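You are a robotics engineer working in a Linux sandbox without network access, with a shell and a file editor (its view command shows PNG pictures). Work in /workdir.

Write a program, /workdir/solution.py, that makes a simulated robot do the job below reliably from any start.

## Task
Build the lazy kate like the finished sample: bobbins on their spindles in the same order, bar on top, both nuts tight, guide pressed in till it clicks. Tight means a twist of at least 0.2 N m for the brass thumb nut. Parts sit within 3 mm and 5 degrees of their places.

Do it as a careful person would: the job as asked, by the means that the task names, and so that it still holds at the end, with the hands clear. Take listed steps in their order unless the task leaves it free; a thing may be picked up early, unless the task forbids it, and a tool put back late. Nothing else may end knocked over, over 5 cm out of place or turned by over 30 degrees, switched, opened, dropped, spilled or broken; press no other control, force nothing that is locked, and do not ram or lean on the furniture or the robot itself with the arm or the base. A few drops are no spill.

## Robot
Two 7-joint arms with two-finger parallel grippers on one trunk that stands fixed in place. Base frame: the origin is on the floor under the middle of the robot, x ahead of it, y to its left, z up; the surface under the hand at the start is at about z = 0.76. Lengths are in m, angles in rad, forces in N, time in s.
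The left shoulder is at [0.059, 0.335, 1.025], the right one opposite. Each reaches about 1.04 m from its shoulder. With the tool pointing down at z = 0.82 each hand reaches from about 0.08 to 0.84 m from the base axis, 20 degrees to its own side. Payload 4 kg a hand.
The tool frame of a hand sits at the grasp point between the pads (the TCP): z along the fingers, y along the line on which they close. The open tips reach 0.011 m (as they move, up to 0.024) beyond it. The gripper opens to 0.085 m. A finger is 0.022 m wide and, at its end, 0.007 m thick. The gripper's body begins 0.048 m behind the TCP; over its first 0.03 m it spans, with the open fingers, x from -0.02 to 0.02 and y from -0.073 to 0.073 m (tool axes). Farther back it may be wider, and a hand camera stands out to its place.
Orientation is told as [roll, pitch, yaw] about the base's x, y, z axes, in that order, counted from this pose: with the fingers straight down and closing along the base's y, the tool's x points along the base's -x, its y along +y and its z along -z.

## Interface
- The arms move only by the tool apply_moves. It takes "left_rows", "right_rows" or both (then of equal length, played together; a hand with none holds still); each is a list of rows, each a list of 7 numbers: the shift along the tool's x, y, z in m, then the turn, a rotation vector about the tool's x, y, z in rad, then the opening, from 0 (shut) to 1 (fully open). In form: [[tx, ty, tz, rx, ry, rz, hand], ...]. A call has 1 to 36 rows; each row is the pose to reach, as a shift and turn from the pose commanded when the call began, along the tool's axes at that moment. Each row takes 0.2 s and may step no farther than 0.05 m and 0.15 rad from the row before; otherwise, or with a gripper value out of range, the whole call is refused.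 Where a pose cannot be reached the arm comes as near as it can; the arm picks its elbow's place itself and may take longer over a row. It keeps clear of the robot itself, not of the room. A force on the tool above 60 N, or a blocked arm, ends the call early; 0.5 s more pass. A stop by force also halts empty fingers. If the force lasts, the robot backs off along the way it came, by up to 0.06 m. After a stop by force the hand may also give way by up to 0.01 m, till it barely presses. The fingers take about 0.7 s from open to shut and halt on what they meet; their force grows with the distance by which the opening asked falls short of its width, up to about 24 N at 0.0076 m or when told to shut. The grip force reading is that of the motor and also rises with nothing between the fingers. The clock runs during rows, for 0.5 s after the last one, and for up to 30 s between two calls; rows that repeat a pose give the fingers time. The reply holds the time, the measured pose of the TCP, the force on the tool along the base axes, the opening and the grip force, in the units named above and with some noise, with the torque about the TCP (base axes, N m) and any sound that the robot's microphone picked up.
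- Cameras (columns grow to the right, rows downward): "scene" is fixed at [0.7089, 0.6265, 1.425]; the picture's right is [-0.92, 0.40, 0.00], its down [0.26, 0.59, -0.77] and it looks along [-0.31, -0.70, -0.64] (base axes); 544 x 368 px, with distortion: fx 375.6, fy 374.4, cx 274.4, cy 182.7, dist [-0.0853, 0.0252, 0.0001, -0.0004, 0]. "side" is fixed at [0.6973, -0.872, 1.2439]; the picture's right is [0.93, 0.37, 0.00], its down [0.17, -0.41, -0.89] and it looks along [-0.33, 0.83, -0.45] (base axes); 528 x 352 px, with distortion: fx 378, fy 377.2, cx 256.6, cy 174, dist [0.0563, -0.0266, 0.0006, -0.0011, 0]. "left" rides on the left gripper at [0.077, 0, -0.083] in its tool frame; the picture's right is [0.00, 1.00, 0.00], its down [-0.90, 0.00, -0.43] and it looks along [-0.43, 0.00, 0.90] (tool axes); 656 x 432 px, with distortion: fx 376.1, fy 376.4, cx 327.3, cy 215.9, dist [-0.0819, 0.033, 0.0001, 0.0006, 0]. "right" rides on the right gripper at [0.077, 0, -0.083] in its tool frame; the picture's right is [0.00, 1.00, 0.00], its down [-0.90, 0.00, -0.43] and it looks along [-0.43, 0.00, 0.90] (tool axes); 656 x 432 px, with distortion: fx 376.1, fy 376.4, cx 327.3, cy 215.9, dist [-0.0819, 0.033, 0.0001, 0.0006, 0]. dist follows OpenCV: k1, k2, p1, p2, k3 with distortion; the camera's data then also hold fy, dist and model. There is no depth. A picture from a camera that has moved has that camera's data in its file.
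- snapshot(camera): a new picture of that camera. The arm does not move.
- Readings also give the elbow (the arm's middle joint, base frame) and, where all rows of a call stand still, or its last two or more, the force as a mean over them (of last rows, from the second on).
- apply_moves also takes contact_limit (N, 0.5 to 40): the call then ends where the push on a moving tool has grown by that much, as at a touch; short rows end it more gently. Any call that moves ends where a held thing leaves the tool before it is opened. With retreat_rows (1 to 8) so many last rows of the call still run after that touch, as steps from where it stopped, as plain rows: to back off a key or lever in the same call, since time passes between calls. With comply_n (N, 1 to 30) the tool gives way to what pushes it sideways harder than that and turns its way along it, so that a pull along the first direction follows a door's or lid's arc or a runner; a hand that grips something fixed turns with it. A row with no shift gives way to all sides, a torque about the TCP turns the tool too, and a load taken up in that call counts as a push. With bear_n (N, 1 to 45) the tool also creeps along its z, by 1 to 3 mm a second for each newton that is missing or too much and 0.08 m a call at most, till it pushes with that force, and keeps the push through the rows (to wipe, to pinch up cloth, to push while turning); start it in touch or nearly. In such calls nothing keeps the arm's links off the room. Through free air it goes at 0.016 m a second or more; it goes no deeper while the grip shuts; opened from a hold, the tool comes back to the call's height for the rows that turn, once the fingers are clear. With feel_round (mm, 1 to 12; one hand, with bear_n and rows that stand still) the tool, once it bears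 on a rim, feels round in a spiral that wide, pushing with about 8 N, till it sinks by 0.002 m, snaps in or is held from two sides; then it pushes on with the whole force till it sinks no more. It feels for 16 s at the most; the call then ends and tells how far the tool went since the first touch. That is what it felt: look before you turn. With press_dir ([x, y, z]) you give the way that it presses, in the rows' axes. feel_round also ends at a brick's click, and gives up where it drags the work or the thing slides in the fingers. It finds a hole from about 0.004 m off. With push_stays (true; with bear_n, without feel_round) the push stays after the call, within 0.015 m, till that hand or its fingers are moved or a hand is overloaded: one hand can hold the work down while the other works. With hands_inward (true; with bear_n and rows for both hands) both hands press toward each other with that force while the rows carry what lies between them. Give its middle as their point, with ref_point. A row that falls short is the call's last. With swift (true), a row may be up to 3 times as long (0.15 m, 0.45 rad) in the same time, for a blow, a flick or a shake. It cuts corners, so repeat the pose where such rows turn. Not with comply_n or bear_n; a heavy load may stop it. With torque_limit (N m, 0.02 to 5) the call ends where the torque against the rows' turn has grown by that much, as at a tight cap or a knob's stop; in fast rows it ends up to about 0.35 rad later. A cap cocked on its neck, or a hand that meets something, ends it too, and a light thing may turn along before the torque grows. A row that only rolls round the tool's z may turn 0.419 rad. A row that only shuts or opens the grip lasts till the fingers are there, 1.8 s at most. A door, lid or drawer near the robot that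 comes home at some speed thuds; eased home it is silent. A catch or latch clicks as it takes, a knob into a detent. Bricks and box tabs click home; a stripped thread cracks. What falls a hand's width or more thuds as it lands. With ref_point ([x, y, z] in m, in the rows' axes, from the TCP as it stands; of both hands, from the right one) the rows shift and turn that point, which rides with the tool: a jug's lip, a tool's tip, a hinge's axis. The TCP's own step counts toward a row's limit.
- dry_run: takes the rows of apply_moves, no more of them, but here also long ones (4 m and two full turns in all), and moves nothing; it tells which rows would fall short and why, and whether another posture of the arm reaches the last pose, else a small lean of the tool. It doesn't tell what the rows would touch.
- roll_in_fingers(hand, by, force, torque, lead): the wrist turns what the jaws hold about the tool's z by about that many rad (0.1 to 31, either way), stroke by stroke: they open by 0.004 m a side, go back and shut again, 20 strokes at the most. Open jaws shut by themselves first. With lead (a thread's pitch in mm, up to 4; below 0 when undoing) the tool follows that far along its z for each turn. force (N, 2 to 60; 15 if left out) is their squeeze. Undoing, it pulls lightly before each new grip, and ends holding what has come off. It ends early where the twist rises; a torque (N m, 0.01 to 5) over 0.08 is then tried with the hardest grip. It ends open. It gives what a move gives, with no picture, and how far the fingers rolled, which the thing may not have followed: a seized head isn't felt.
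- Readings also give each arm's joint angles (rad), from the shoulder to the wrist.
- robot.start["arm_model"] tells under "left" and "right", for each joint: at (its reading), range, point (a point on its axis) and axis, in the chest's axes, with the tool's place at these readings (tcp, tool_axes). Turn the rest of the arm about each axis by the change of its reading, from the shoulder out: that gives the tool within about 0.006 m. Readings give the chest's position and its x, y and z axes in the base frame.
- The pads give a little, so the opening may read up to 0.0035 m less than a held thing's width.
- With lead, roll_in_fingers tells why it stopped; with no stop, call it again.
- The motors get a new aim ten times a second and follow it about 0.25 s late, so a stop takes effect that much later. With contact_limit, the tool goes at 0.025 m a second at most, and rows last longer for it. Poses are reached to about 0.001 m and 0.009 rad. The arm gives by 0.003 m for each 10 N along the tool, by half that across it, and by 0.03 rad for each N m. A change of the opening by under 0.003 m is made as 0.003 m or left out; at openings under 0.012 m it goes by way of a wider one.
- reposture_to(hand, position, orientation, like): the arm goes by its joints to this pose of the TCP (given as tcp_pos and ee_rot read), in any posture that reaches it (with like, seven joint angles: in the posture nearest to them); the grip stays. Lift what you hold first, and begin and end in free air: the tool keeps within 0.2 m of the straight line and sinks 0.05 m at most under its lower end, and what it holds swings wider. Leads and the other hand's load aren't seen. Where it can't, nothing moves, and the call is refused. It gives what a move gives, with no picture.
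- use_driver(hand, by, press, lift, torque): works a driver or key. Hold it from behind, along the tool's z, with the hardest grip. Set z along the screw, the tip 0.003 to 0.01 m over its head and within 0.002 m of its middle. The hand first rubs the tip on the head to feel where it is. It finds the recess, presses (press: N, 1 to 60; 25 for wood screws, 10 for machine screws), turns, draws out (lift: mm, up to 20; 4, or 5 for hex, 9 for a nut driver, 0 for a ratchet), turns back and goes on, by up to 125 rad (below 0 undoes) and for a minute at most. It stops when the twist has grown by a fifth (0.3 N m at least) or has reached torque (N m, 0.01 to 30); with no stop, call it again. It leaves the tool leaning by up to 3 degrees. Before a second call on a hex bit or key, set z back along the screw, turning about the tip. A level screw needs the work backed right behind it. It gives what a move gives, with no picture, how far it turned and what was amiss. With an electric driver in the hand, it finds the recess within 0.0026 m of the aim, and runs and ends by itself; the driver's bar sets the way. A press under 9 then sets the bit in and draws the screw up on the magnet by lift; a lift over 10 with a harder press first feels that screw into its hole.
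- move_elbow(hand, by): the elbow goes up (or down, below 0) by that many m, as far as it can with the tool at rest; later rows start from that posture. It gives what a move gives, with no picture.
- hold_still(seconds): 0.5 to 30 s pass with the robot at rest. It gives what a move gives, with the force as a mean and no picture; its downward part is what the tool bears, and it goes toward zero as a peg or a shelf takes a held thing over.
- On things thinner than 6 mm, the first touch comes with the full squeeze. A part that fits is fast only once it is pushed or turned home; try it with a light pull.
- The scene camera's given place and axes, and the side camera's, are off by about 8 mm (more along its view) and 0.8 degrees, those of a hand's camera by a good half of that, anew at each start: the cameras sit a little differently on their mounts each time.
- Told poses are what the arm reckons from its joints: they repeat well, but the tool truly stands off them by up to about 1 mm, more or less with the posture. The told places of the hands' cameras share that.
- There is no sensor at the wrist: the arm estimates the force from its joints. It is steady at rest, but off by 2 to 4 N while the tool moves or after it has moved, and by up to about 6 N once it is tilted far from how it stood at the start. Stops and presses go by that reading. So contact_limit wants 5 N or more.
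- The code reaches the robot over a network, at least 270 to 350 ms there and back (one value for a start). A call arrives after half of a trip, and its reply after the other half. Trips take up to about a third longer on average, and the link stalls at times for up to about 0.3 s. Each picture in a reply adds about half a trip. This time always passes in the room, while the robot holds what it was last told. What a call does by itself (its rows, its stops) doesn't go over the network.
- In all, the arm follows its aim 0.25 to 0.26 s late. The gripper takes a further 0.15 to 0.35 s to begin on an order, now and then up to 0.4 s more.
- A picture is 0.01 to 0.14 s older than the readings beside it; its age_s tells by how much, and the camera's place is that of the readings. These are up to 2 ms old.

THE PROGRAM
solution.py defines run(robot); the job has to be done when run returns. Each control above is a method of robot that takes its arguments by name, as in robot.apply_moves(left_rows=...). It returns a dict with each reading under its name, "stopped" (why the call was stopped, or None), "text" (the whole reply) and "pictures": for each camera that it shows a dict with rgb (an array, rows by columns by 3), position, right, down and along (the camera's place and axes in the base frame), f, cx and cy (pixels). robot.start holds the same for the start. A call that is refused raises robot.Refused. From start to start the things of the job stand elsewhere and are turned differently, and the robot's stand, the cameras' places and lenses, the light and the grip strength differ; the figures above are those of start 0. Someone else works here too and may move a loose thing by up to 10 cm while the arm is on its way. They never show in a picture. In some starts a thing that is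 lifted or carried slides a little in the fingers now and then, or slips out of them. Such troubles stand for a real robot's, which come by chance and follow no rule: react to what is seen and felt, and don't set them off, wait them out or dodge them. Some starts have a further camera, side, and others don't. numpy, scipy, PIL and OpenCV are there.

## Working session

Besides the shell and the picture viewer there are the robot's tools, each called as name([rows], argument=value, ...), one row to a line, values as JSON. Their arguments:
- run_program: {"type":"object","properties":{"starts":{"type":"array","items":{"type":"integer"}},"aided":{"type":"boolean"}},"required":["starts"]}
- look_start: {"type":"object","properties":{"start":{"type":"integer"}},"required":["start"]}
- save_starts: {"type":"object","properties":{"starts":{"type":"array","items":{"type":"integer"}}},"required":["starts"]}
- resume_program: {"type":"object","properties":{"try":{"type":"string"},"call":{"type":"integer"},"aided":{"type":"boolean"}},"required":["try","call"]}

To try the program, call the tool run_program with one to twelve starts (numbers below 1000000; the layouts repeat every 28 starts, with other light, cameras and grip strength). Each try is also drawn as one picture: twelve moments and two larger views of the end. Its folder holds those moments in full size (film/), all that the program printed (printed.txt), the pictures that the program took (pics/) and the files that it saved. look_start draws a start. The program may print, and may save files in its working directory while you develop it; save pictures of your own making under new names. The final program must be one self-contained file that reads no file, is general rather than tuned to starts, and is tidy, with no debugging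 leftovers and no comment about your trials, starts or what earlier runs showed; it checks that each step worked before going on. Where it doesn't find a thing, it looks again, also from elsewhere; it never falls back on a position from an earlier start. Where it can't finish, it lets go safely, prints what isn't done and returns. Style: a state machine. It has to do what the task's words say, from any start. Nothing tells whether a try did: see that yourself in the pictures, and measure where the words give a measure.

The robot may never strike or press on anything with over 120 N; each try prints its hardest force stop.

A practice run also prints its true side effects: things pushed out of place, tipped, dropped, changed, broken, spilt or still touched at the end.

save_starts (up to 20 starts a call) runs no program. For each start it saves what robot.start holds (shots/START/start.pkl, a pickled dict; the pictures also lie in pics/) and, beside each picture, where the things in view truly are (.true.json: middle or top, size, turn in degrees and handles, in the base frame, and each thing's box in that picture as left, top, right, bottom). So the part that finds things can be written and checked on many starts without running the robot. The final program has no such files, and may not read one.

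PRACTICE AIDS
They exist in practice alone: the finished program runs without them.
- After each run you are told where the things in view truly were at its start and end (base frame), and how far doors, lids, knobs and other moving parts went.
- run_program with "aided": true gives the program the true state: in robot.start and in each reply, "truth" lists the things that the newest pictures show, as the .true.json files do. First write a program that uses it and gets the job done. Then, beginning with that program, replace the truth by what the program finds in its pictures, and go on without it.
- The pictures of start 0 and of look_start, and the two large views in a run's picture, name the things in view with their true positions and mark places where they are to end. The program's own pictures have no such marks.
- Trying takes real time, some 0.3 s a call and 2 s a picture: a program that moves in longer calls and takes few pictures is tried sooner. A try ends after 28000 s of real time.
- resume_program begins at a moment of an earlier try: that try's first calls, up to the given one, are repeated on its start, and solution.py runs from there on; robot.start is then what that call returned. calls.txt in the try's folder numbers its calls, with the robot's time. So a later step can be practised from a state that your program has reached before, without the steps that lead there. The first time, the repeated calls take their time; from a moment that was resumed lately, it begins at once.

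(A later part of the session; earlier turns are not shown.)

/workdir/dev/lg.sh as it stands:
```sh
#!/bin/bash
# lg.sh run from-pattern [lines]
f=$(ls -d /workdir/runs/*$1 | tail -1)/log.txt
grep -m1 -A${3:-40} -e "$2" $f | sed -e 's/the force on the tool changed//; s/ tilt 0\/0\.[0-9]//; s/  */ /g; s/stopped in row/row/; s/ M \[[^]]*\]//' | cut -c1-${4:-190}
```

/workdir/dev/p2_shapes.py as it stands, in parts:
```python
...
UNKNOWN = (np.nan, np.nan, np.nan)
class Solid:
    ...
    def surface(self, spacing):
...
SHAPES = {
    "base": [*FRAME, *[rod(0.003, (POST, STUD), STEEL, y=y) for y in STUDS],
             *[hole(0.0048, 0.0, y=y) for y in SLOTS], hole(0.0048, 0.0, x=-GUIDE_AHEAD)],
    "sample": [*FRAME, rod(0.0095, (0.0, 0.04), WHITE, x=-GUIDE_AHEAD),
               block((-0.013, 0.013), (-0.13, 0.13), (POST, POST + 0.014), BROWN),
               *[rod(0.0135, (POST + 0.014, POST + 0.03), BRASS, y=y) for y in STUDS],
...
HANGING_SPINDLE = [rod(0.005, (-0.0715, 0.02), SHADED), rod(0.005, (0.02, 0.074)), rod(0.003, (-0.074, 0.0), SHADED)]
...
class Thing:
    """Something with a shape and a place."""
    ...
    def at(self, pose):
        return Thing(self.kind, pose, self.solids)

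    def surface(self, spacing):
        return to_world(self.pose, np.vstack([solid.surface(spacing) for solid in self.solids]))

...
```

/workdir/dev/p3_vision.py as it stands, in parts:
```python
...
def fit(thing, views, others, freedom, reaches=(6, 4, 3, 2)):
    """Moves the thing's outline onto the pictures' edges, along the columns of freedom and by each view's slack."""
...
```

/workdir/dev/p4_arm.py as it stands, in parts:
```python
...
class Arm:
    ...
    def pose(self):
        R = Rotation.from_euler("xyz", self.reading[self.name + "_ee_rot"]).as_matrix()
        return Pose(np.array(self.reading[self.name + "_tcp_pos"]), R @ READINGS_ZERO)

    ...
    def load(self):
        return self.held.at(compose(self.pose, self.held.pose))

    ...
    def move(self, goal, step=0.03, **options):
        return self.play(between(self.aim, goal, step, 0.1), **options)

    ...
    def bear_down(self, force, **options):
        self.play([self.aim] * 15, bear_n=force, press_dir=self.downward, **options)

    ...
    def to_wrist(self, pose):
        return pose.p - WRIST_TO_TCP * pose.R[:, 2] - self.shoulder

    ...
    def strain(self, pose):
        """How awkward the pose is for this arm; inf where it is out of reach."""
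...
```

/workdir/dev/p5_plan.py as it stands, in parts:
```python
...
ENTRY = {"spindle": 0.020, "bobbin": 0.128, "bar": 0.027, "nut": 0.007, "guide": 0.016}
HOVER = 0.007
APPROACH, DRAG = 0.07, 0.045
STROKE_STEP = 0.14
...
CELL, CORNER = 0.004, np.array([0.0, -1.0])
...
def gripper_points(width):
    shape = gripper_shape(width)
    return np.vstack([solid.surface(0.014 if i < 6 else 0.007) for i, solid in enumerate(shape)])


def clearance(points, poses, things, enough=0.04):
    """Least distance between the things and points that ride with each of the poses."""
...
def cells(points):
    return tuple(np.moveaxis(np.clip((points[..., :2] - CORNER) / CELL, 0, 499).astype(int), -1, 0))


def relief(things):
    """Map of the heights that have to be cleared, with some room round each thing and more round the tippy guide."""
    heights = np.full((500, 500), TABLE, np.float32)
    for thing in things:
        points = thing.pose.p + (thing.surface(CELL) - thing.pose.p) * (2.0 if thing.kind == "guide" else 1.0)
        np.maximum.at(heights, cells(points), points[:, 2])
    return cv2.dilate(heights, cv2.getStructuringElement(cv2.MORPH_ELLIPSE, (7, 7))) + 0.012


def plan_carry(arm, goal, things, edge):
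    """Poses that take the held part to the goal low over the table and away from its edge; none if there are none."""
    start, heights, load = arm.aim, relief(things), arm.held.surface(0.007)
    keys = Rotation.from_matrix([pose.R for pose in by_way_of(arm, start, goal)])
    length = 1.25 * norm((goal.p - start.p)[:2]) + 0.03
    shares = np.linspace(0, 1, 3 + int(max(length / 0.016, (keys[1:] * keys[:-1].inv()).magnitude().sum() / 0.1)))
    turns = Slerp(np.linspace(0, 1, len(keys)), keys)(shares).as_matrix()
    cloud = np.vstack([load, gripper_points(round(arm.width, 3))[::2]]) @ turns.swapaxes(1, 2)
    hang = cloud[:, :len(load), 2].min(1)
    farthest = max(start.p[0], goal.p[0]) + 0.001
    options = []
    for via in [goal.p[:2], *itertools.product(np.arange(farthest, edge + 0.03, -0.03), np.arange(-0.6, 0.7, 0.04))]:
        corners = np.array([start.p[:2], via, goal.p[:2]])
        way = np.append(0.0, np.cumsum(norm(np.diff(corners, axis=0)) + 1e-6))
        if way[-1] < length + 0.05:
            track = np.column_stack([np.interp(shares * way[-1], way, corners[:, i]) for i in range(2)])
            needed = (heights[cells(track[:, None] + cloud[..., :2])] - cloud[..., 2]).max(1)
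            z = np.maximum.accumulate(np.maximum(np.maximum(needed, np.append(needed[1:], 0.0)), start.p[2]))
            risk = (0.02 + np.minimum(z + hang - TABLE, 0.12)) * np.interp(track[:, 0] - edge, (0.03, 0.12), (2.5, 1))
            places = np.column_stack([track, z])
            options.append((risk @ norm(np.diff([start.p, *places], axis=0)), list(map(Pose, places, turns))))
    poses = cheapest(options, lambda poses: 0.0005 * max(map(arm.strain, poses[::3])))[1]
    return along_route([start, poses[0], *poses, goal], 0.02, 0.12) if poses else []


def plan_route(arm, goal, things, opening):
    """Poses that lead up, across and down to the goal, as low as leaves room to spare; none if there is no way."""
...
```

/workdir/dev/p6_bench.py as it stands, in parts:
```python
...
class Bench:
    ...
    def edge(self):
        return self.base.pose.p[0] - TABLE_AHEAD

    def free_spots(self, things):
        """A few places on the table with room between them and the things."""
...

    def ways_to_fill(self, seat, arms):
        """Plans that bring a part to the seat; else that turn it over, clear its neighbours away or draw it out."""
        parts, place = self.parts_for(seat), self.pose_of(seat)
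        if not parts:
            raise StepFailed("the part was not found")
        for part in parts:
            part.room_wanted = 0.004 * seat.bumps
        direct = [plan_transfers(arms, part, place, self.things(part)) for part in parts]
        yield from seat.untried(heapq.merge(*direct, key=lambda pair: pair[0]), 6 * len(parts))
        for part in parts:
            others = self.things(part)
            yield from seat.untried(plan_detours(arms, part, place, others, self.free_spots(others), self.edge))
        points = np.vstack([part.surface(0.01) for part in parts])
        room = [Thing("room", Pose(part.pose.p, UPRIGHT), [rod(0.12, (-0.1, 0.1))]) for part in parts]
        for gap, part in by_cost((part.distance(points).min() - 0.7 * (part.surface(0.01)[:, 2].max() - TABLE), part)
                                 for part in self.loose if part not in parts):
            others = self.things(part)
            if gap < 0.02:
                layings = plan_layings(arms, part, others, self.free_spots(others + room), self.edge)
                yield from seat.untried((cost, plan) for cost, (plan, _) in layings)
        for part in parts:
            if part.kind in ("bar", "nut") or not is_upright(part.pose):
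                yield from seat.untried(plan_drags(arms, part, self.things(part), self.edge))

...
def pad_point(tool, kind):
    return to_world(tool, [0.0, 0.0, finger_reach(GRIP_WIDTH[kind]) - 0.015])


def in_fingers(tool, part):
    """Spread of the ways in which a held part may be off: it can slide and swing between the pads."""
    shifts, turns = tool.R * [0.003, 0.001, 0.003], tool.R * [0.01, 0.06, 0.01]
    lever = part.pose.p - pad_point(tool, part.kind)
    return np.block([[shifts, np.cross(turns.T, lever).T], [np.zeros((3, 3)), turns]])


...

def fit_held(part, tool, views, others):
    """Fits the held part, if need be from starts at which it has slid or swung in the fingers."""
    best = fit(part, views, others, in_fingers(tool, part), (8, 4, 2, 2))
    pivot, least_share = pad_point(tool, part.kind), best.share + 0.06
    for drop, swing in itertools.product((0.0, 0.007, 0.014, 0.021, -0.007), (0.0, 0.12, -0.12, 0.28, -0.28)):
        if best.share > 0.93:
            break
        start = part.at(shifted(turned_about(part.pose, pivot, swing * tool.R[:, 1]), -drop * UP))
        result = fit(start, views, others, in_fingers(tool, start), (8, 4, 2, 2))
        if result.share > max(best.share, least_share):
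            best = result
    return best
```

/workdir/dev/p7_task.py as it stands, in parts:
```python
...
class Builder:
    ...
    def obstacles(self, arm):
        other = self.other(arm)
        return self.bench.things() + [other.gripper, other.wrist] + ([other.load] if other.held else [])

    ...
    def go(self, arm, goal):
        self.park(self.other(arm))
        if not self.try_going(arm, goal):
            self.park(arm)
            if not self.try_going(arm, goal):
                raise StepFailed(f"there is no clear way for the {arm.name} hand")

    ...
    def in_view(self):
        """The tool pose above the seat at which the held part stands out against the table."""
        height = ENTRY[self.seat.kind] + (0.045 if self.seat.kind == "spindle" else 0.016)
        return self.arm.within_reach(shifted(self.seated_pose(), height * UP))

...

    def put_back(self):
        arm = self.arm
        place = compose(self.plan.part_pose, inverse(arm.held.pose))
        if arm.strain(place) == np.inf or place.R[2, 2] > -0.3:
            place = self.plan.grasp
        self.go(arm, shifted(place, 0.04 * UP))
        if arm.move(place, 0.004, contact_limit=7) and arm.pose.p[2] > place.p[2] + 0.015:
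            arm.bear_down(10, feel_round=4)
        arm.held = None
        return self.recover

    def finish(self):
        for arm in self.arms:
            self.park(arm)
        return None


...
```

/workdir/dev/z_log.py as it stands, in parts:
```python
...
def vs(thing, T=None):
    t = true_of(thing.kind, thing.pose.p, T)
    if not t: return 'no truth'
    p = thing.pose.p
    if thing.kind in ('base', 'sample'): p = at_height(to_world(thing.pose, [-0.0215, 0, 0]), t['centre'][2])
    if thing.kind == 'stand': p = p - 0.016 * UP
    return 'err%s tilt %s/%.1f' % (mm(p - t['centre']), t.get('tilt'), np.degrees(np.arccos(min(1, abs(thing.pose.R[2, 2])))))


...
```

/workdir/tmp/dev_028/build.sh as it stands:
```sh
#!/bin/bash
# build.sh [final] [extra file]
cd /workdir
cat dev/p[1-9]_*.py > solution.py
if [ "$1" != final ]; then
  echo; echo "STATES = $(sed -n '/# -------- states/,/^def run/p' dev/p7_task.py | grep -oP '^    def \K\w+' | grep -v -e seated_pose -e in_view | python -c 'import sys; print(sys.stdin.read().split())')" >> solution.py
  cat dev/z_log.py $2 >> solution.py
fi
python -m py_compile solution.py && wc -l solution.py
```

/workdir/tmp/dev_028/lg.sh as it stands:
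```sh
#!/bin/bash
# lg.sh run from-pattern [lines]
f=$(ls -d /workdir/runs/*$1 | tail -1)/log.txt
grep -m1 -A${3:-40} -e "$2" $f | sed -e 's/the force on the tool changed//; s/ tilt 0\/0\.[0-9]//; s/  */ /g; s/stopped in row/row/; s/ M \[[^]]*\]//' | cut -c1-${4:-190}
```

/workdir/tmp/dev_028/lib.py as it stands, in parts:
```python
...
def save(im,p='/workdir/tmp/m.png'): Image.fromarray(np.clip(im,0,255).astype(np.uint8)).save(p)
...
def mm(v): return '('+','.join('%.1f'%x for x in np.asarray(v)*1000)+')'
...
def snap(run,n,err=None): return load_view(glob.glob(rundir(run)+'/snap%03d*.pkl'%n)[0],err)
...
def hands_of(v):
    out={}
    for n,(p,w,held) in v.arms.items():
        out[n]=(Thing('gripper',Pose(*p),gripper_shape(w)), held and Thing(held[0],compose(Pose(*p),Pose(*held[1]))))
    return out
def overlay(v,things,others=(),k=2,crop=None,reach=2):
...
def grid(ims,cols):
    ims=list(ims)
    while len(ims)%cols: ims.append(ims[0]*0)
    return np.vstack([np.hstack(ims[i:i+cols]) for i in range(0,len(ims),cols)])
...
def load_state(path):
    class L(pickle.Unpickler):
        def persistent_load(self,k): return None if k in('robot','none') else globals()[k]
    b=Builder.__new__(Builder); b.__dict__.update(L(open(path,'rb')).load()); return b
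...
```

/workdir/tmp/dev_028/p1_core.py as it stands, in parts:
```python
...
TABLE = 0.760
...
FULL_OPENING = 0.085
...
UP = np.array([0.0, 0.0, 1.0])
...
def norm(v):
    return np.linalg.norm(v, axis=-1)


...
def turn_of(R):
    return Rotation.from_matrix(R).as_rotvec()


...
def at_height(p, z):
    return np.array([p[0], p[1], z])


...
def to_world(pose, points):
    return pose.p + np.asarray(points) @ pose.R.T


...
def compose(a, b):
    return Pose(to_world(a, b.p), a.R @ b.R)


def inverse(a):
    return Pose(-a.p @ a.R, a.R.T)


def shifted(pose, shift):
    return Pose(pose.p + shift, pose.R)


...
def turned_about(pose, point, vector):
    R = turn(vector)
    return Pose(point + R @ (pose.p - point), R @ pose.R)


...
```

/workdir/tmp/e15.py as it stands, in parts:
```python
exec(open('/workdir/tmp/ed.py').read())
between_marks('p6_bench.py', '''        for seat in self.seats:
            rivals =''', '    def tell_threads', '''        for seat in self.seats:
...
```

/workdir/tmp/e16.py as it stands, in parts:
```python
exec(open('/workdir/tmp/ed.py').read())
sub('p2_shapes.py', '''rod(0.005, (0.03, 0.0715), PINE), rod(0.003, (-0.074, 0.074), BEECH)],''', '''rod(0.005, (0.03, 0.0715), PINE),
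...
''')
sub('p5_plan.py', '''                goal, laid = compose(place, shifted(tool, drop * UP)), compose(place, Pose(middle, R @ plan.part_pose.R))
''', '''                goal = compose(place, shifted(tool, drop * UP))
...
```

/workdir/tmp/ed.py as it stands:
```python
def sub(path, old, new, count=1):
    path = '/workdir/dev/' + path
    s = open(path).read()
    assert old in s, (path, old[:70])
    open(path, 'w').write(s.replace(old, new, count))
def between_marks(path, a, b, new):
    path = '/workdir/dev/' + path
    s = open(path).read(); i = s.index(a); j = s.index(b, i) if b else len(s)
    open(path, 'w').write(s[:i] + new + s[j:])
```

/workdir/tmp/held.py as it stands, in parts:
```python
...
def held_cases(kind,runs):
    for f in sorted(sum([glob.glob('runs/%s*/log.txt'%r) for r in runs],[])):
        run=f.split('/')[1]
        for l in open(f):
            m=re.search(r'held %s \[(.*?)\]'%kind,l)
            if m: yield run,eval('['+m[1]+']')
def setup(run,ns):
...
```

View /workdir/runs/036_start349/film.png

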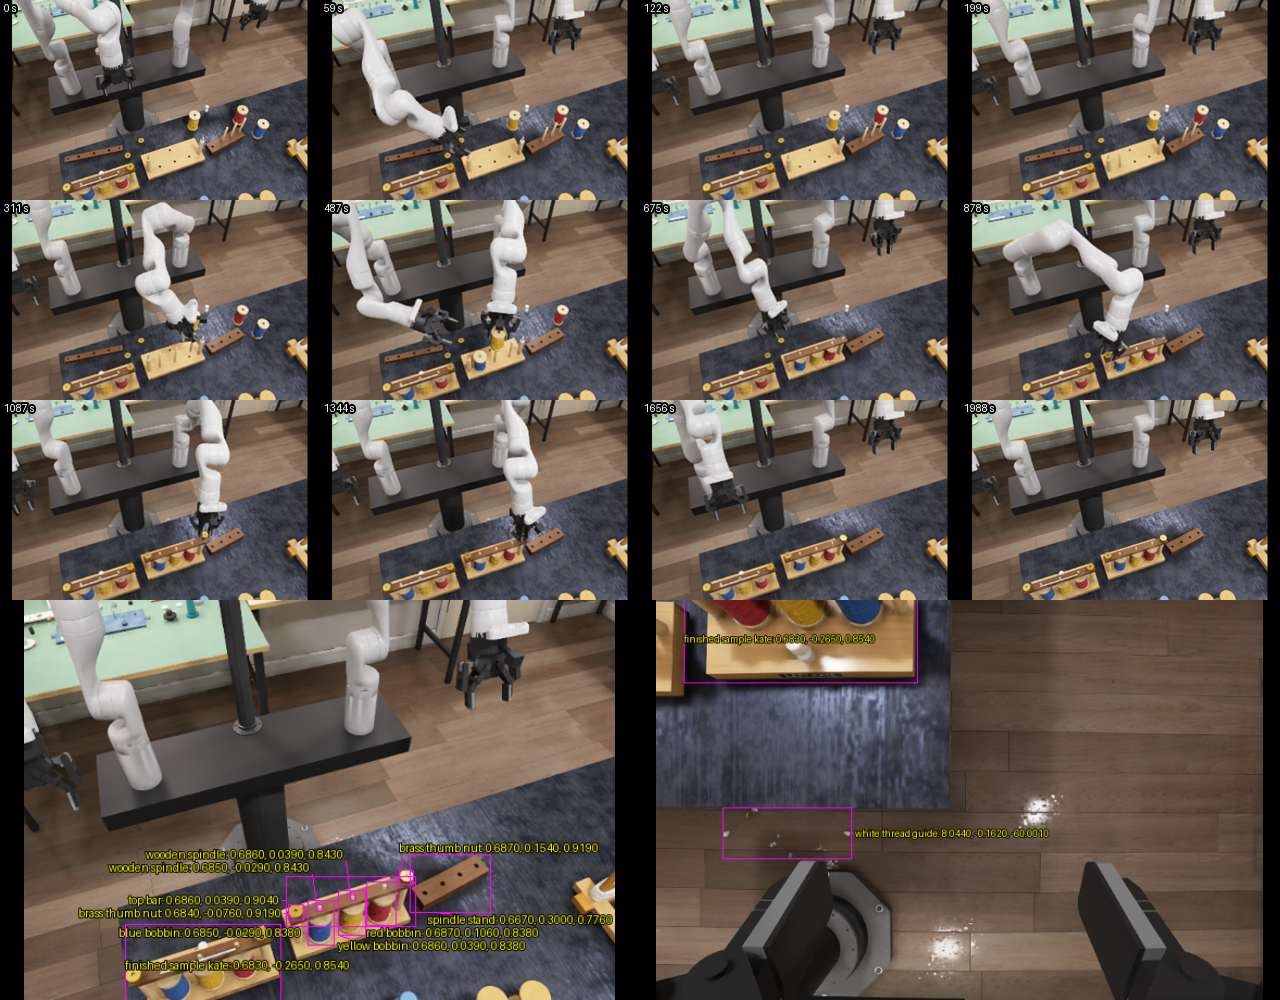

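```bash
cd /workdir; cat tmp/held.py | head -40; ls runs/036_start349/state06*; cat > tmp/h6.py <<'E'
exec(open('/workdir/dev/lib.py').read())
ims=[]
for n in range(99,105):
    v=snap('036_start349',n); H=hands_of(v); g,part=H['right']
    im=overlay(v,[part],[g]+v.things,k=4,crop=(part.pose.p,(400,400))); ims.append(im)
save(grid(ims,3))
E
python tmp/h6.py
```

```text
exec(open('/workdir/dev/lib.py').read())
import re
def held_cases(kind,runs):
    for f in sorted(sum([glob.glob('runs/%s*/log.txt'%r) for r in runs],[])):
        run=f.split('/')[1]
        for l in open(f):
            m=re.search(r'held %s \[(.*?)\]'%kind,l)
            if m: yield run,eval('['+m[1]+']')
def setup(run,ns):
    V=[snap(run,n) for n in ns]; H=hands_of(V[0]); me=V[0].hand; grip,part=H[me]
    things=V[0].things; bench=Bench(); bench.base=things[0]; bench.fixtures=things[1:]
    seen=bench.glimpse_base(V[0],[part],on_table(0.002,0.006,0.0007))
    if seen: bench.base.pose=seen
    for v in V[1:]:
        seen=bench.glimpse_base(v,[grip,part],on_table(0.003,0.01,0.0015,0.003))
        if seen: v.told,v.slack=compose(compose(bench.base.pose,inverse(seen)),v.told),0.0003
    return V,grip,part,bench.things()+[grip]
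runs/036_start349/state0622_choose.pkl
runs/036_start349/state0635_carry.pkl
runs/036_start349/state0637_line_up.pkl
runs/036_start349/state0644_carry.pkl
runs/036_start349/state0648_line_up.pkl
runs/036_start349/state0655_recover.pkl
runs/036_start349/state0662_recover.pkl
```

View /workdir/tmp/m.png

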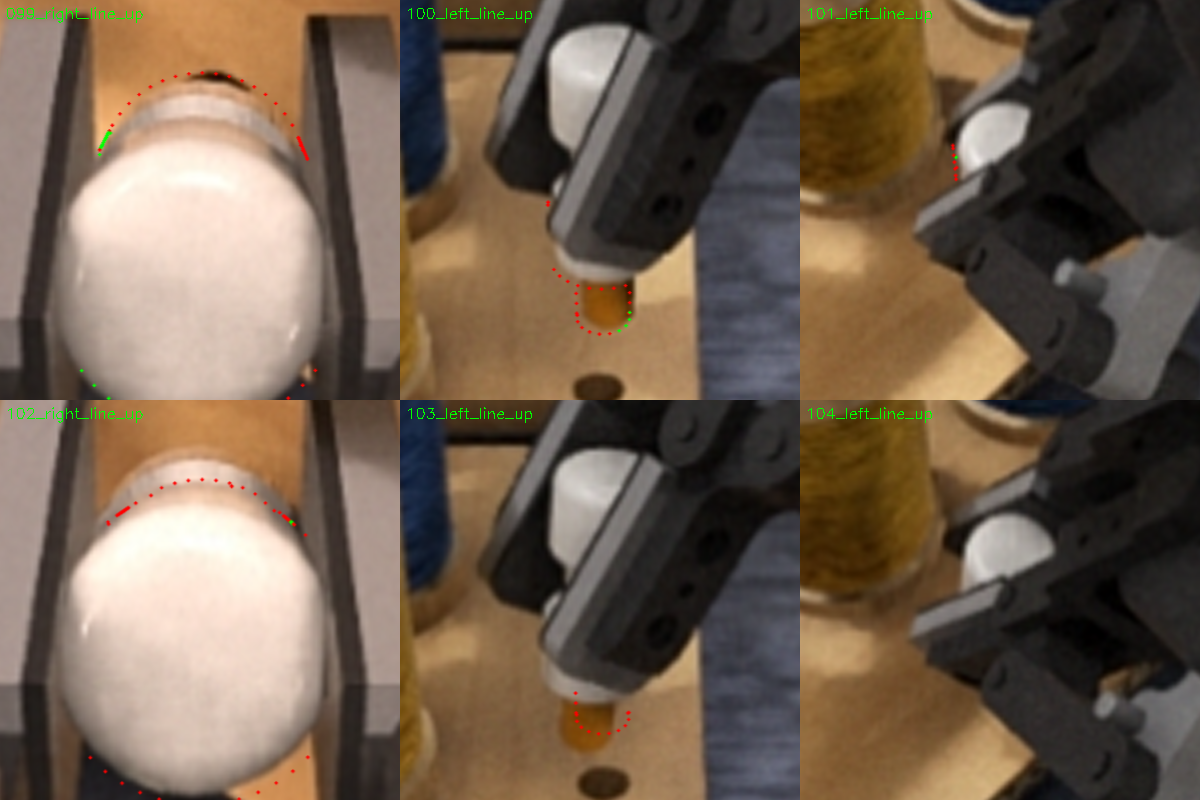

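```bash
cd /workdir; cat > tmp/h7.py <<'E'
exec(open('/workdir/tmp/held.py').read())
NAMES=dict(spindle='wooden spindle', bobbin='bobbin', bar='top bar', nut='thumb nut', guide='thread guide')
cases=[(k,run,ns) for k in ('guide','nut','bar','bobbin','spindle') for run,ns in held_cases(k,['026','027','035','028','036'])]
cases=[c for i,c in enumerate(cases) if c[0] in('guide','nut','bar') or c[1][:3] in('026','035') and i%2==0]
out=[]
for k,run,ns in cases[int(sys.argv[1])::2]:
    try:
        if k=='spindle' and len(ns)>=1 and 'line_up' in snap(run,ns[0]-1).name and snap(run,ns[0]-1).hand!=snap(run,ns[0]).hand: ns=[ns[0]-1]+ns
        V,grip,part,things=setup(run,ns)
        if part is None: continue
    except Exception as e: continue
    T=[t for v in V for t in v.truth or [] if NAMES[k] in t['name']]
    t=min(T,key=lambda t:norm(t['centre']-part.pose.p)) if T else None
    if t and norm(t['centre']-part.pose.p)>0.04: t=None
    views=V
    if k=='spindle': part,views=Thing('spindle',part.pose,HANGING_SPINDLE),V[1:]
    tool=grip.pose; pivot=pad_point(tool,k); fits=[]
    for drop,swing in itertools.product((0.0,0.007,0.014,0.021,-0.007),(0.0,0.12,-0.12,0.28,-0.28)):
        start=part.at(shifted(turned_about(part.pose,pivot,swing*tool.R[:,1]),-drop*UP))
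        r=fit(start,views,things,in_fingers(tool,start),(8,4,2,2))
        fits.append((drop,swing,r.share,r.points,r.witnesses,r.pose.p-part.pose.p,turn_of(r.pose.R@part.pose.R.T)@tool.R,tuple(r.pose)))
        if fits[0][2]>0.93: break
    out.append(dict(kind=k,run=run,ns=ns,truth=t,fits=fits,pose=tuple(part.pose)))
pickle.dump(out,open('tmp/held%s.pkl'%sys.argv[1],'wb')); print(len(out))
E
export OMP_NUM_THREADS=1; time (python tmp/h7.py 0 & python tmp/h7.py 1; wait)
```

```text
138
138
real	3m5.772s
user	4m57.415s
sys	0m1.844s
```

```bash
cd /workdir; cat > tmp/h8.py <<'E'
exec(open('/workdir/dev/lib.py').read())
C=pickle.load(open('tmp/held0.pkl','rb'))+pickle.load(open('tmp/held1.pkl','rb'))
def pick(F):
    best=F[0]; least=best[2]+0.06
    for f in F:
        if best[2]>0.93: break
        if f[2]>max(best[2],least): best=f
    return best
def tell(c,f):
    t=c['truth']; e='' 
    if t: e='err%s tilt %d/%.0f'%(mm(f[7][0]-t['centre']),min(t['tilt'],180-t['tilt']),np.degrees(np.arccos(min(1,abs(f[7][1][2,2])))))
    return 'sh%.2f n%d w%d mv%s sw%.2f %s'%(f[2],f[3],f[4],mm(f[5]),f[6][1],e)
for k in ('guide','nut','bar','bobbin','spindle'):
    cs=[c for c in C if c['kind']==k]; print('==',k,len(cs),'first shares',np.percentile([c['fits'][0][2] for c in cs],[0,10,50,90]).round(2),'points',np.percentile([c['fits'][0][3] for c in cs],[0,10,50,90]))
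    for c in cs:
        b=pick(c['fits'])
        if b is not c['fits'][0] or b[2]<0.6: print(c['run'][:3],c['run'][9:],c['ns'][0],tell(c,c['fits'][0]),'|',tell(c,b) if b is not c['fits'][0] else '')
E
python tmp/h8.py
```

```text
== guide 55 first shares [0.31 0.53 0.75 0.85] points [ 61.   76.6  94.  159.4]
026 177 77 sh0.64 n94 w2 mv(-0.0,-0.0,1.6) sw-0.02 err(-0.2,0.3,-1.3) tilt 0/1 | sh0.89 n75 w2 mv(0.7,-0.4,2.3) sw-0.08 err(0.5,-0.1,-0.6) tilt 0/5
027 208 290 sh0.62 n89 w2 mv(0.5,-0.7,-2.8) sw-0.03 err(-0.1,-1.2,0.9) tilt 0/2 | sh0.76 n97 w2 mv(-6.6,1.5,7.3) sw-0.35 err(-7.3,1.1,11.0) tilt 0/20
027 221 314 sh0.70 n151 w3 mv(-0.0,0.1,4.1) sw-0.01 err(-1.3,-0.9,0.8) tilt 2/0 | sh0.79 n133 w3 mv(0.0,0.6,3.9) sw-0.01 err(-1.3,-0.4,0.6) tilt 2/2
028 282 88 sh0.54 n95 w1 mv(0.7,-0.5,-1.0) sw0.01  | sh0.68 n76 w3 mv(0.2,-0.0,10.2) sw-0.08 
028 285 104 sh0.74 n85 w2 mv(0.6,-0.3,1.9) sw-0.02  | sh0.84 n86 w2 mv(0.7,-1.0,2.7) sw-0.10 
035 309 261 sh0.52 n93 w1 mv(0.7,-0.3,0.9) sw-0.02 err(1.5,-0.9,-4.4) tilt 2/1 | sh0.71 n98 w1 mv(1.2,0.2,0.6) sw-0.08 err(1.9,-0.5,-4.7) tilt 2/4
035 309 265 sh0.31 n61 w0 mv(0.3,-0.9,2.4) sw-0.10 err(1.4,-1.3,-1.2) tilt 7/7 | sh0.67 n98 w2 mv(1.3,-0.5,5.0) sw-0.04 err(2.5,-0.9,1.4) tilt 7/3
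036 347 79 sh0.74 n92 w3 mv(0.5,-0.1,2.2) sw-0.02  | sh0.82 n72 w2 mv(1.8,0.9,2.1) sw-0.10 
036 350 75 sh0.76 n86 w2 mv(0.4,0.3,1.4) sw-0.05  | sh0.88 n86 w2 mv(1.1,-0.3,3.4) sw-0.10 
036 352 75 sh0.70 n97 w2 mv(0.7,0.4,1.4) sw-0.00  | sh0.80 n97 w2 mv(0.8,-0.4,4.0) sw-0.10 
026 174 81 sh0.54 n81 w1 mv(0.2,0.0,1.8) sw-0.03 err(-0.1,-0.1,1.3) tilt 0/2 | sh0.99 n79 w2 mv(0.4,-0.5,2.2) sw-0.05 err(0.1,-0.6,1.7) tilt 0/3
026 186 98 sh0.70 n88 w2 mv(1.3,0.5,1.4) sw0.01 err(-0.9,1.4,1.0) tilt 1/1 | sh0.78 n41 w2 mv(1.6,0.5,1.1) sw-0.01 err(-0.6,1.3,0.6) tilt 1/1
028 281 75 sh0.76 n106 w3 mv(0.1,1.5,0.6) sw0.00  | sh0.88 n95 w3 mv(0.3,2.0,0.2) sw0.01 
028 286 88 sh0.49 n87 w1 mv(0.5,0.2,-0.5) sw0.02  | sh0.61 n83 w2 mv(0.8,0.3,-0.8) sw0.01 
035 309 261 sh0.46 n67 w2 mv(-0.5,0.1,1.8) sw0.08 err(0.2,-0.5,-3.5) tilt 2/5 | sh0.74 n95 w1 mv(1.1,0.2,1.4) sw-0.09 err(1.8,-0.5,-3.9) tilt 2/5
035 309 265 sh0.61 n79 w1 mv(0.3,-0.2,0.6) sw0.00 err(1.5,-0.6,-3.0) tilt 7/1 | sh0.67 n98 w2 mv(1.3,-0.5,5.0) sw-0.04 err(2.5,-0.9,1.4) tilt 7/3
035 311 161 sh0.72 n181 w3 mv(1.8,-0.2,-1.3) sw-0.04 err(0.8,0.7,-2.0) tilt 3/2 | sh0.80 n160 w3 mv(1.7,-0.3,-0.6) sw-0.04 err(0.7,0.6,-1.3) tilt 3/2
036 348 86 sh0.73 n83 w2 mv(-1.0,-0.3,3.5) sw-0.01  | sh0.84 n76 w2 mv(-0.0,0.7,3.8) sw-0.08 
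036 356 92 sh0.46 n93 w1 mv(-0.9,0.3,0.1) sw-0.01  | sh0.72 n81 w2 mv(-0.7,0.8,-0.4) sw-0.02 
036 357 85 sh0.51 n89 w1 mv(0.1,-0.0,-2.1) sw-0.00  | sh0.83 n86 w2 mv(0.3,0.1,-2.6) sw-0.04 
== nut 102 first shares [0.67 0.82 0.89 0.95] points [134.  145.  164.5 188.7]
026 169 68 sh0.74 n146 w2 mv(0.3,0.6,0.6) sw0.01 err(0.5,1.3,-0.7) tilt 5/1 | sh0.81 n149 w2 mv(0.4,0.8,0.6) sw0.04 err(0.5,1.5,-0.7) tilt 5/2
027 204 228 sh0.83 n175 w2 mv(0.5,-0.1,-0.2) sw-0.02 err(0.3,-0.2,0.2) tilt 0/1 | sh0.92 n151 w2 mv(-0.4,0.4,-0.3) sw-0.04 err(-0.6,0.3,0.2) tilt 0/2
028 283 61 sh0.79 n164 w3 mv(-0.2,-0.3,-2.0) sw-0.08  | sh0.86 n152 w3 mv(-0.1,-0.1,-0.8) sw-0.04 
028 287 115 sh0.91 n160 w3 mv(0.3,0.3,1.4) sw0.00  | sh0.97 n156 w3 mv(0.5,0.1,1.6) sw0.03 
035 321 239 sh0.90 n147 w2 mv(-0.7,0.7,0.6) sw-0.00 err(-0.2,-0.9,0.5) tilt 0/0 | sh0.97 n134 w2 mv(-1.4,0.4,-0.7) sw-0.05 err(-1.0,-1.3,-0.8) tilt 0/3
035 322 246 sh0.67 n150 w3 mv(0.5,-0.0,-0.7) sw-0.07 err(1.0,0.4,-0.3) tilt 1/4 | sh0.82 n159 w1 mv(0.0,0.5,-1.7) sw0.01 err(0.6,0.9,-1.3) tilt 1/1
036 356 85 sh0.79 n174 w3 mv(0.6,-0.3,2.3) sw-0.02  | sh0.93 n166 w3 mv(0.6,-0.2,2.4) sw-0.02 
027 204 247 sh0.84 n146 w3 mv(-0.2,-0.5,2.1) sw-0.03 err(-1.0,-1.4,1.7) tilt 0/2 | sh0.96 n131 w3 mv(-0.0,-0.4,2.0) sw-0.01 err(-0.8,-1.3,1.6) tilt 0/1
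028 289 65 sh0.81 n149 w3 mv(-0.3,-0.3,1.4) sw-0.02  | sh0.90 n130 w2 mv(-0.9,-0.6,0.4) sw-0.05 
035 309 156 sh0.74 n146 w2 mv(0.5,0.3,1.4) sw0.02 err(0.3,0.4,1.6) tilt 1/1 | sh0.91 n139 w2 mv(-0.2,-0.2,-0.3) sw-0.02 err(-0.3,0.0,-0.1) tilt 1/1
036 347 65 sh0.83 n150 w2 mv(-0.2,0.3,-0.2) sw-0.05  | sh0.91 n154 w2 mv(-0.3,0.9,0.3) sw0.00 
036 352 61 sh0.87 n168 w3 mv(0.4,0.2,0.9) sw0.02  | sh0.96 n141 w2 mv(0.0,0.3,1.1) sw-0.00 
== bar 54 first shares [0.72 0.78 0.84 0.9 ] points [219.  321.3 339.  376. ]
== bobbin 31 first shares [0.14 0.84 0.95 0.99] points [ 71.  93. 121. 164.]
035 322 168 sh0.14 n111 w0 mv(1.4,0.2,2.0) sw0.02 err(-4.0,-12.1,-0.5) tilt 16/1 | sh0.90 n143 w3 mv(4.8,12.2,2.5) sw0.28 err(-0.7,-0.0,-0.1) tilt 16/16
035 329 80 sh0.44 n164 w1 mv(0.5,-0.4,3.0) sw-0.04 err(0.1,1.5,0.0) tilt 3/2 | sh0.93 n176 w3 mv(0.3,-1.5,3.3) sw-0.07 err(-0.0,0.5,0.4) tilt 3/3
035 329 57 sh0.21 n199 w0 mv(-0.7,-1.1,6.0) sw-0.09 err(-6.7,-25.5,2.8) tilt 16/5 | 
== spindle 34 first shares [0.35 0.85 0.97 1.  ] points [ 58.   74.3 107.5 116. ]
026 176 19 sh0.88 n83 w2 mv(-2.7,0.5,1.1) sw0.03 err(-2.8,0.1,1.1) tilt 0/2 | sh1.00 n58 w1 mv(-1.8,0.2,4.9) sw-0.03 err(-1.9,-0.2,4.9) tilt 0/1
026 179 31 sh0.35 n111 w1 mv(14.1,2.0,0.2) sw0.31 err(-4.0,2.1,0.2) tilt 22/18 | sh1.00 n110 w2 mv(16.8,0.7,1.7) sw0.38 err(-1.3,0.8,1.6) tilt 22/22
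```

```bash
cd /workdir; cat > tmp/h9.py <<'E'
exec(open('/workdir/tmp/held.py').read())
k='guide'
C=[c for c in pickle.load(open('tmp/held0.pkl','rb'))+pickle.load(open('tmp/held1.pkl','rb')) if c['kind']==k]
print([(c['run'],c['ns'],'%.2f %d'%c['fits'][0][2:4],c['fits'][0][6].round(2)) for c in C if '349' in c['run']])
S=[]
for c in C:
    if 'start309' in c['run']: continue
    V,grip,part,things=setup(c['run'],c['ns']); S.append((c,V,grip,part,things))
def run(name,colour,own,shape=None):
    R=[]
    for c,V,grip,part,things in S:
        for g in [grip]+[v.gripper for v in V]:
            for s in g.solids: s.colour=np.array(colour,float)
        p=Thing(k,part.pose,shape)
        r=fit(p,V if own else V[1:],things,in_fingers(grip.pose,p),(8,4,2,2))
        sw=turn_of(r.pose.R@part.pose.R.T)@grip.pose.R; t=c['truth']
        R.append((r.share,r.points,r.witnesses,abs(sw[1]),sw[1],*(1000*(r.pose.p-part.pose.p)),1000*norm((to_world(r.pose,[0,0,-0.028])-t['centre'])[:2]) if t and t['tilt']<2 else np.nan))
    R=np.array(R); print(name,'share',np.percentile(R[:,0],[0,10,50]).round(2),'n',np.percentile(R[:,1],[0,50]),'w2 %.2f'%np.mean(R[:,2]>=2),'swing',np.percentile(R[:,3],[50,90,100]).round(3),'mean %.3f'%R[:,4].mean(),'dz %.1f+-%.1f'%(R[:,7].mean(),R[:,7].std()),'tip',np.nanpercentile(R[:,8],[50,90,100]).round(1))
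print('prior tip',np.percentile([1000*norm((to_world(p.pose,[0,0,-0.028])-c['truth']['centre'])[:2]) for c,V,g,p,th in S if c['truth'] and c['truth']['tilt']<2],[50,90,100]).round(1))
run('now',UNKNOWN,True); run('no own',UNKNOWN,False); run('dark',(60,60,60),True); run('dark no own',(60,60,60),False)
E
python tmp/h9.py
```

```text
[('036_start349', [99, 100, 101], '0.67 99', array([ 0.  , -0.01,  0.  ])), ('036_start349', [102, 103, 104], '0.83 84', array([0.  , 0.06, 0.  ]))]
prior tip [1.  1.7 2.3]
now share [0.46 0.62 0.76] n [62. 95.] w2 0.90 swing [0.02  0.054 0.07 ] mean -0.012 dz 1.1+-1.6 tip [1.2 1.9 2.5]
no own share [0.47 0.66 0.83] n [14. 35.] w2 0.47 swing [0.017 0.048 0.092] mean -0.003 dz 1.0+-1.6 tip [1.1 2.1 3.1]
dark share [0.43 0.62 0.69] n [ 96. 168.] w2 0.98 swing [0.012 0.036 0.1  ] mean -0.002 dz 0.3+-1.5 tip [1.6 2.3 2.6]
dark no own share [0.48 0.75 0.87] n [35. 58.] w2 0.92 swing [0.012 0.047 0.094] mean 0.001 dz 0.1+-1.7 tip [1.9 3.  3.6]
```

```bash
cd /workdir; dev/lg.sh 036_start358 'plan top bar' 14 220; echo; grep -v "cpu\|torque\|try_nut\|NUT" runs/036_start354/log.txt | sed -n 6,75p | sed 's/  */ /g; s/no truth//; s/the force on the tool changed//' | cut -c1-170
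```

```text
[284 581s] plan top bar left from [ 0.5341 -0.2642 0.7658] tilt 0.55 az -1.78 roll -0.00 -> 0.55 -1.57
[287 591s] pick bar [58] share 0.92 n131 moved (-1.7,2.0,0.6) no truth
[292 600s] call left {'contact_limit': 8} p [0.5348, -0.2566, 0.7979] F [-0.5, 0.0, -1.0] w 0.0462 row 8 (: 
[292 600s] !! FAILED pick StepFailed('the fingers met something on the way down')
[292 600s] RECOVER top bar
[296 611s] SURVEY top bar
[336 666s] stock bas truth | sam truth | sta truth | bar truth | nut truth | nut truth | gui truth [0, 0, 0]
[339 682s] plan top bar right from [ 0.5342 -0.3351 0.7662] tilt 0.55 az 1.38 roll -0.00 -> 0.55 1.57
[342 689s] pick bar [71] share 0.92 n135 moved (0.3,1.9,0.4) no truth
[357 721s] held bar [72, 73, 74] share 0.81 n320 moved (1.1,0.1,0.2) rot [-0.001, 0.001, 0.001] no truth
[363 731s] insert -> release left 0.1
[366 734s] check base [75] share 0.45 n217 moved (0.1,-0.5,0.8) no truth
[366 734s] check base [75] share 0.45 n217 moved (0.1,-0.5,0.8) no truth
[367 734s] check base [76] share 0.48 n210 moved (-1.7,-0.4,-0.2) no truth
[367 734s] check base [76] share 0.48 n210 moved (-1.7,-0.3,-0.1) no truth

[38 73s] SURVEY right spindle
[64 105s] stock bas truth | sam truth | sta truth | bob truth | bob truth | bob truth | bar truth | spi truth | spi truth | spi truth | nut truth | nut truth | gui truth 
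[67 121s] plan right spindle left from [0.596 0.2916 0.8401] tilt 0.50 az 0.52 roll 0.00 -> 0.50 -0.51
[70 127s] pick spindle [18] share 1.00 n62 moved (0.0,-0.3,0.0) 
[86 159s] held spindle [20, 21] share 0.94 n105 moved (-0.6,0.4,0.7) rot [-0.005, -0.002, -0.003] 
[89 164s] insert -> release left 0.8
[93 168s] check spindle [22, 23] share 0.00 n0 moved (0.0,0.0,0.0) 
[107 189s] check spindle [24, 25, 26, 27] share 0.99 n114 moved (0.1,0.3,-0.4) 
[110 198s] reposture_to left {'hand': 'left'} p [0.4396, 0.4503, 1.1006] F [-0.5, 1.3, -1.0] M [-0.15, -0.11, 0.02] w 0.0846 
[111 198s] plan middle spindle left from [0.5962 0.341 0.8395] tilt 0.50 az 0.52 roll 0.00 -> 0.51 -0.48
[114 203s] pick spindle [28] share 1.00 n62 moved (-0.1,-0.4,0.0) 
[127 228s] held spindle [30, 31] share 1.00 n112 moved (-0.5,0.3,1.0) rot [0.003, 0.006, 0.001] 
[130 234s] insert -> release left 1.1
[134 237s] check spindle [32, 33] share 0.00 n0 moved (0.0,0.0,0.0) 
[148 259s] check spindle [34, 35, 36, 37] share 0.96 n140 moved (-0.0,-0.0,0.8) 
[151 264s] plan left spindle left from [0.5969 0.3918 0.8401] tilt 0.50 az 0.00 roll 0.00 -> 0.50 1.06
[154 270s] pick spindle [38] share 1.00 n61 moved (0.0,-0.9,-0.0) 
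[162 286s] dry right row 12: the arm would meet the other arm; short by 0.017 m and 0.017 rad; no clear posture
[163 286s] dry right row 12: the arm would meet the other arm; short by 0.031 m and 0.052 rad; no clear posture
[164 286s] dry right row 12: the arm would meet the other arm; short by 0.011 m and 0.017 rad; no clear posture
[165 286s] dry right row 13: the arm would meet the other arm; short by 0.034 m and 0.035 rad; no clear posture
[166 286s] dry right row 13: the arm would meet the other arm; short by 0.029 m and 0.035 rad; no clear posture
[167 286s] dry right row 12: the arm would meet the other arm; short by 0.017 m and 0.017 rad; no clear posture
[168 286s] dry right row 12: the arm would meet the other arm; short by 0.008 m and 0.0 rad; no clear posture r
[169 286s] dry right row 13: the arm would meet the other arm; short by 0.021 m and 0.035 rad; no clear posture
[170 286s] dry right row 13: the arm would meet the other arm; short by 0.009 m and 0.017 rad; no clear posture
[174 298s] dry right row 10: the arm would meet the robot's body; short by 0.021 m and 0.122 rad; no clear post
[175 298s] dry right row 10: the arm would meet the other arm; short by 0.006 m and 0.035 rad; no clear posture
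[176 298s] dry right row 11: the arm would meet the other arm; short by 0.024 m and 0.122 rad; no clear posture
[177 298s] dry right row 10: the arm would meet the other arm; short by 0.012 m and 0.052 rad; no clear posture
[178 298s] dry right row 11: the arm would meet the other arm; short by 0.023 m and 0.122 rad; no clear posture
[179 298s] dry right row 9: the arm would meet the other arm; short by 0.024 m and 0.122 rad; no clear posture 
[180 298s] dry right row 10: the arm would meet the other arm; short by 0.008 m and 0.035 rad; no clear posture
[180 298s] held spindle [40] share 0.93 n30 moved (-0.9,-0.3,0.6) rot [0.004, -0.004, 0.002] 
[181 298s] dry right row 10: the arm would meet the robot's body; short by 0.021 m and 0.122 rad; no clear post
[182 298s] dry right row 10: the arm would meet the other arm; short by 0.006 m and 0.035 rad; no clear posture
[183 298s] dry right row 11: the arm would meet the other arm; short by 0.024 m and 0.122 rad; no clear posture
[184 298s] dry right row 10: the arm would meet the other arm; short by 0.012 m and 0.052 rad; no clear posture
[185 298s] dry right row 11: the arm would meet the other arm; short by 0.023 m and 0.122 rad; no clear posture
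[186 298s] dry right row 9: the arm would meet the other arm; short by 0.024 m and 0.122 rad; no clear posture 
[187 298s] dry right row 10: the arm would meet the other arm; short by 0.008 m and 0.035 rad; no clear posture
[187 298s] held spindle [40] share 0.93 n30 moved (-0.9,-0.3,0.6) rot [0.004, -0.004, 0.002] 
[193 334s] insert -> release left 1.4
[197 338s] check spindle [41, 42] share 0.97 n30 moved (-0.9,0.1,-0.4) 
[200 351s] reposture_to left {'hand': 'left'} p [0.4403, 0.45, 1.0998] F [2.4, 1.6, -0.9] M [-0.04, 0.25, -0.1] w 0.0222 
[203 356s] plan right bobbin left from [0.5049 0.4883 0.8088] tilt 0.35 az -0.26 roll 0.00 -> 0.35 -1.02
[206 362s] pick bobbin [43] share 0.99 n115 moved (-0.1,-0.3,-0.5) 
[220 393s] held bobbin [44, 45, 46] share 0.92 n125 moved (-2.2,6.5,-13.7) rot [0.012, -0.168, 0.005] 
[231 414s] held bobbin [47, 48, 49] share 0.95 n125 moved (-0.5,-0.7,-0.0) rot [0.003, 0.005, 0.001] 
[234 423s] insert -> release left 0.1
[238 427s] check bobbin [50, 51] share 0.93 n60 moved (0.6,-0.2,0.3) 
[243 444s] reposture_to right {'hand': 'right'} p [0.4401, -0.45, 1.0998] F [-1.7, -1.6, 0.4] M [0.19, -0.07, 0.02] w 0.085 
[244 444s] plan middle bobbin left from [0.6182 0.4995 0.8089] tilt 0.35 az 0.26 roll 0.00 -> 0.35 -1.01
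[247 451s] pick bobbin [52] share 1.00 n115 moved (-0.3,-0.8,-0.5) 
[261 482s] held bobbin [53, 54, 55] share 0.97 n131 moved (-0.7,0.1,-4.9) rot [-0.002, -0.039, -0.001] 
[265 494s] insert -> release left -0.3
[269 497s] check bobbin [56, 57] share 0.87 n46 moved (-0.1,0.4,-0.4) 
[274 509s] plan left bobbin right from [0.4842 0.2714 0.8092] tilt 0.50 az 1.05 roll 0.00 -> 0.50 1.09
[277 520s] pick bobbin [58] share 1.00 n94 moved (0.8,0.0,-0.7) 
[293 550s] held bobbin [59, 60, 61] share 0.97 n108 moved (0.4,-1.5,0.5) rot [-0.007, 0.016, -0.004] 
[296 559s] insert -> release left 14.4
[300 563s] check bobbin [62, 63] share 0.97 n36 moved (0.2,-0.1,-0.0) 
[305 575s] plan top bar left from [ 0.5033 -0.2748 0.765 ] tilt 0.30 az -1.39 roll 0.00 -> 0.30 -1.57
[308 584s] pick bar [64] share 1.00 n110 moved (-1.0,1.0,0.6) 
[320 610s] dry right row 19: the arm would meet the other arm; short by 0.013 m and 0.07 rad; no clear posture 
[321 610s] dry right row 18: the arm would meet the other arm; short by 0.004 m and 0.017 rad; no clear posture
[324 614s] held bar [65, 66, 67] share 0.84 n336 moved (-0.3,-0.1,-4.4) rot [-0.001, -0.0, -0.001] 
[330 624s] insert -> release left -0.3
[333 627s] check base [68] share 0.47 n259 moved (0.1,-0.1,0.1) 
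[333 627s] check base [68] share 0.48 n259 moved (0.1,-0.1,0.1) 
```

```bash
cd /workdir; cat > tmp/e17.py <<'E'
exec(open('/workdir/tmp/ed.py').read())
between_marks('p6_bench.py', 'def fit_held(', None, '''def fit_held(part, tool, views, others):
    """Fits the held part; it counts as having slid or swung far in the fingers only if that fits clearly better."""
    best = first = fit(part, views, others, in_fingers(tool, part), (8, 4, 2, 2))
    pivot, least_share = pad_point(tool, part.kind), first.share + (0.06 if part.kind == "spindle" else 0.2)
    for drop, swing in itertools.product((0.0, 0.007, 0.014, 0.021, -0.007), (0.0, 0.12, -0.12, 0.28, -0.28)):
        if best.share > 0.93 or least_share > 1:
            break
        start = part.at(shifted(turned_about(part.pose, pivot, swing * tool.R[:, 1]), -drop * UP))
        result = fit(start, views, others, in_fingers(tool, start), (8, 4, 2, 2))
        if result.share > max(best.share, least_share) and result.share * result.points > first.share * first.points:
            best = result
    return best


''')
between_marks('p5_plan.py', 'def relief(', 'def plan_carry(', '''def relief(things):
    """Map of the heights to clear, with room for a part that slides in the fingers and more round the tippy guide."""
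    heights = np.full((500, 500), TABLE + 0.014, np.float32)
    for thing in things:
        points = thing.pose.p + (thing.surface(CELL) - thing.pose.p) * (2.0 if thing.kind == "guide" else 1.0)
        np.maximum.at(heights, cells(points), points[:, 2] + SLIDE)
    return cv2.dilate(heights, cv2.getStructuringElement(cv2.MORPH_ELLIPSE, (9, 9)))


''')
sub('p5_plan.py', 'HOVER = 0.007\n', 'HOVER, SLIDE = 0.007, 0.024\n')
sub('p7_task.py', '(0.045 if self.seat.kind == "spindle" else 0.016)', '(0.045 if self.seat.kind == "spindle" else SLIDE)')
between_marks('p7_task.py', '    def put_back(', '    def finish(', '''    def put_back(self):
        """Puts the part down where it came from, or farther from the table's edge."""
        arm = self.arm
        place = compose(self.plan.part_pose, inverse(arm.held.pose))
        if arm.strain(place) == np.inf or place.R[2, 2] > -0.3:
            place = self.plan.grasp
        place = self.bench.off_the_edge(arm, place)
        self.go(arm, shifted(place, 0.04 * UP))
        if arm.move(place, 0.004, contact_limit=7) and arm.pose.p[2] > place.p[2] + 0.015:
            arm.bear_down(10, feel_round=4)
        arm.held = None
        return self.recover

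''')
sub('p6_bench.py', '''    def ways_to_fill(''', '''    def off_the_edge(self, arm, tool):
        """The tool pose, shifted to a free spot if the held part could topple off the table from there."""
        part, things = compose(tool, arm.held.pose), self.things()
        points = np.vstack([gripper_points(FULL_OPENING), arm.held.surface(0.01)])
        for spot in self.free_spots(things) if part.p[0] < self.edge + 0.08 else ():
            moved = shifted(tool, at_height(spot - part.p, 0.0))
            if spot[0] > self.edge + 0.08 and arm.strain(moved) < np.inf and clearance(points, [moved], things) > 0.008:
                return moved
        return tool

    def ways_to_fill(''')
E
python tmp/e17.py; dev/build.sh dev; cat > tmp/h10.py <<'E'
exec(open('/workdir/dev/lib.py').read())
b=load_state('runs/036_start349/state0655_recover.pkl'); print(b.bench.off_the_edge(b.arm,b.plan.grasp).p,b.plan.grasp.p,b.bench.edge)
import collections; cnt=collections.Counter()
for f in sorted(glob.glob('runs/036_*/state*_carry.pkl')+glob.glob('runs/028_*/state*_carry.pkl')):
    try: b=load_state(f)
    except Exception as e: cnt['err']+=1; continue
    b.arm.held.solids=SHAPES[b.arm.held.kind]
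    try: goal=b.in_view()
    except StepFailed: cnt['bad']+=1; continue
    r=plan_carry(b.arm,goal,b.bench.things(),b.bench.edge); how='carry' if r else 'route' if plan_route(b.arm,goal,b.obstacles(b.arm),0.05) else 'NONE'
    cnt[b.seat.kind,how]+=1
    if how!='carry': print(f,b.seat.name,how,'%.3f'%b.bench.base.pose.p[0],'%.3f'%norm(b.arm.to_wrist(goal)))
print(cnt)
E
python tmp/h10.py
```

```text
2006 solution.py
[0.5409 0.1875 0.8071] [0.4766 0.295  0.8071] 0.4506772728870898
Counter({('spindle', 'carry'): 80, ('bobbin', 'carry'): 80, ('nut', 'carry'): 51, ('guide', 'carry'): 28, ('bar', 'carry'): 24})
```

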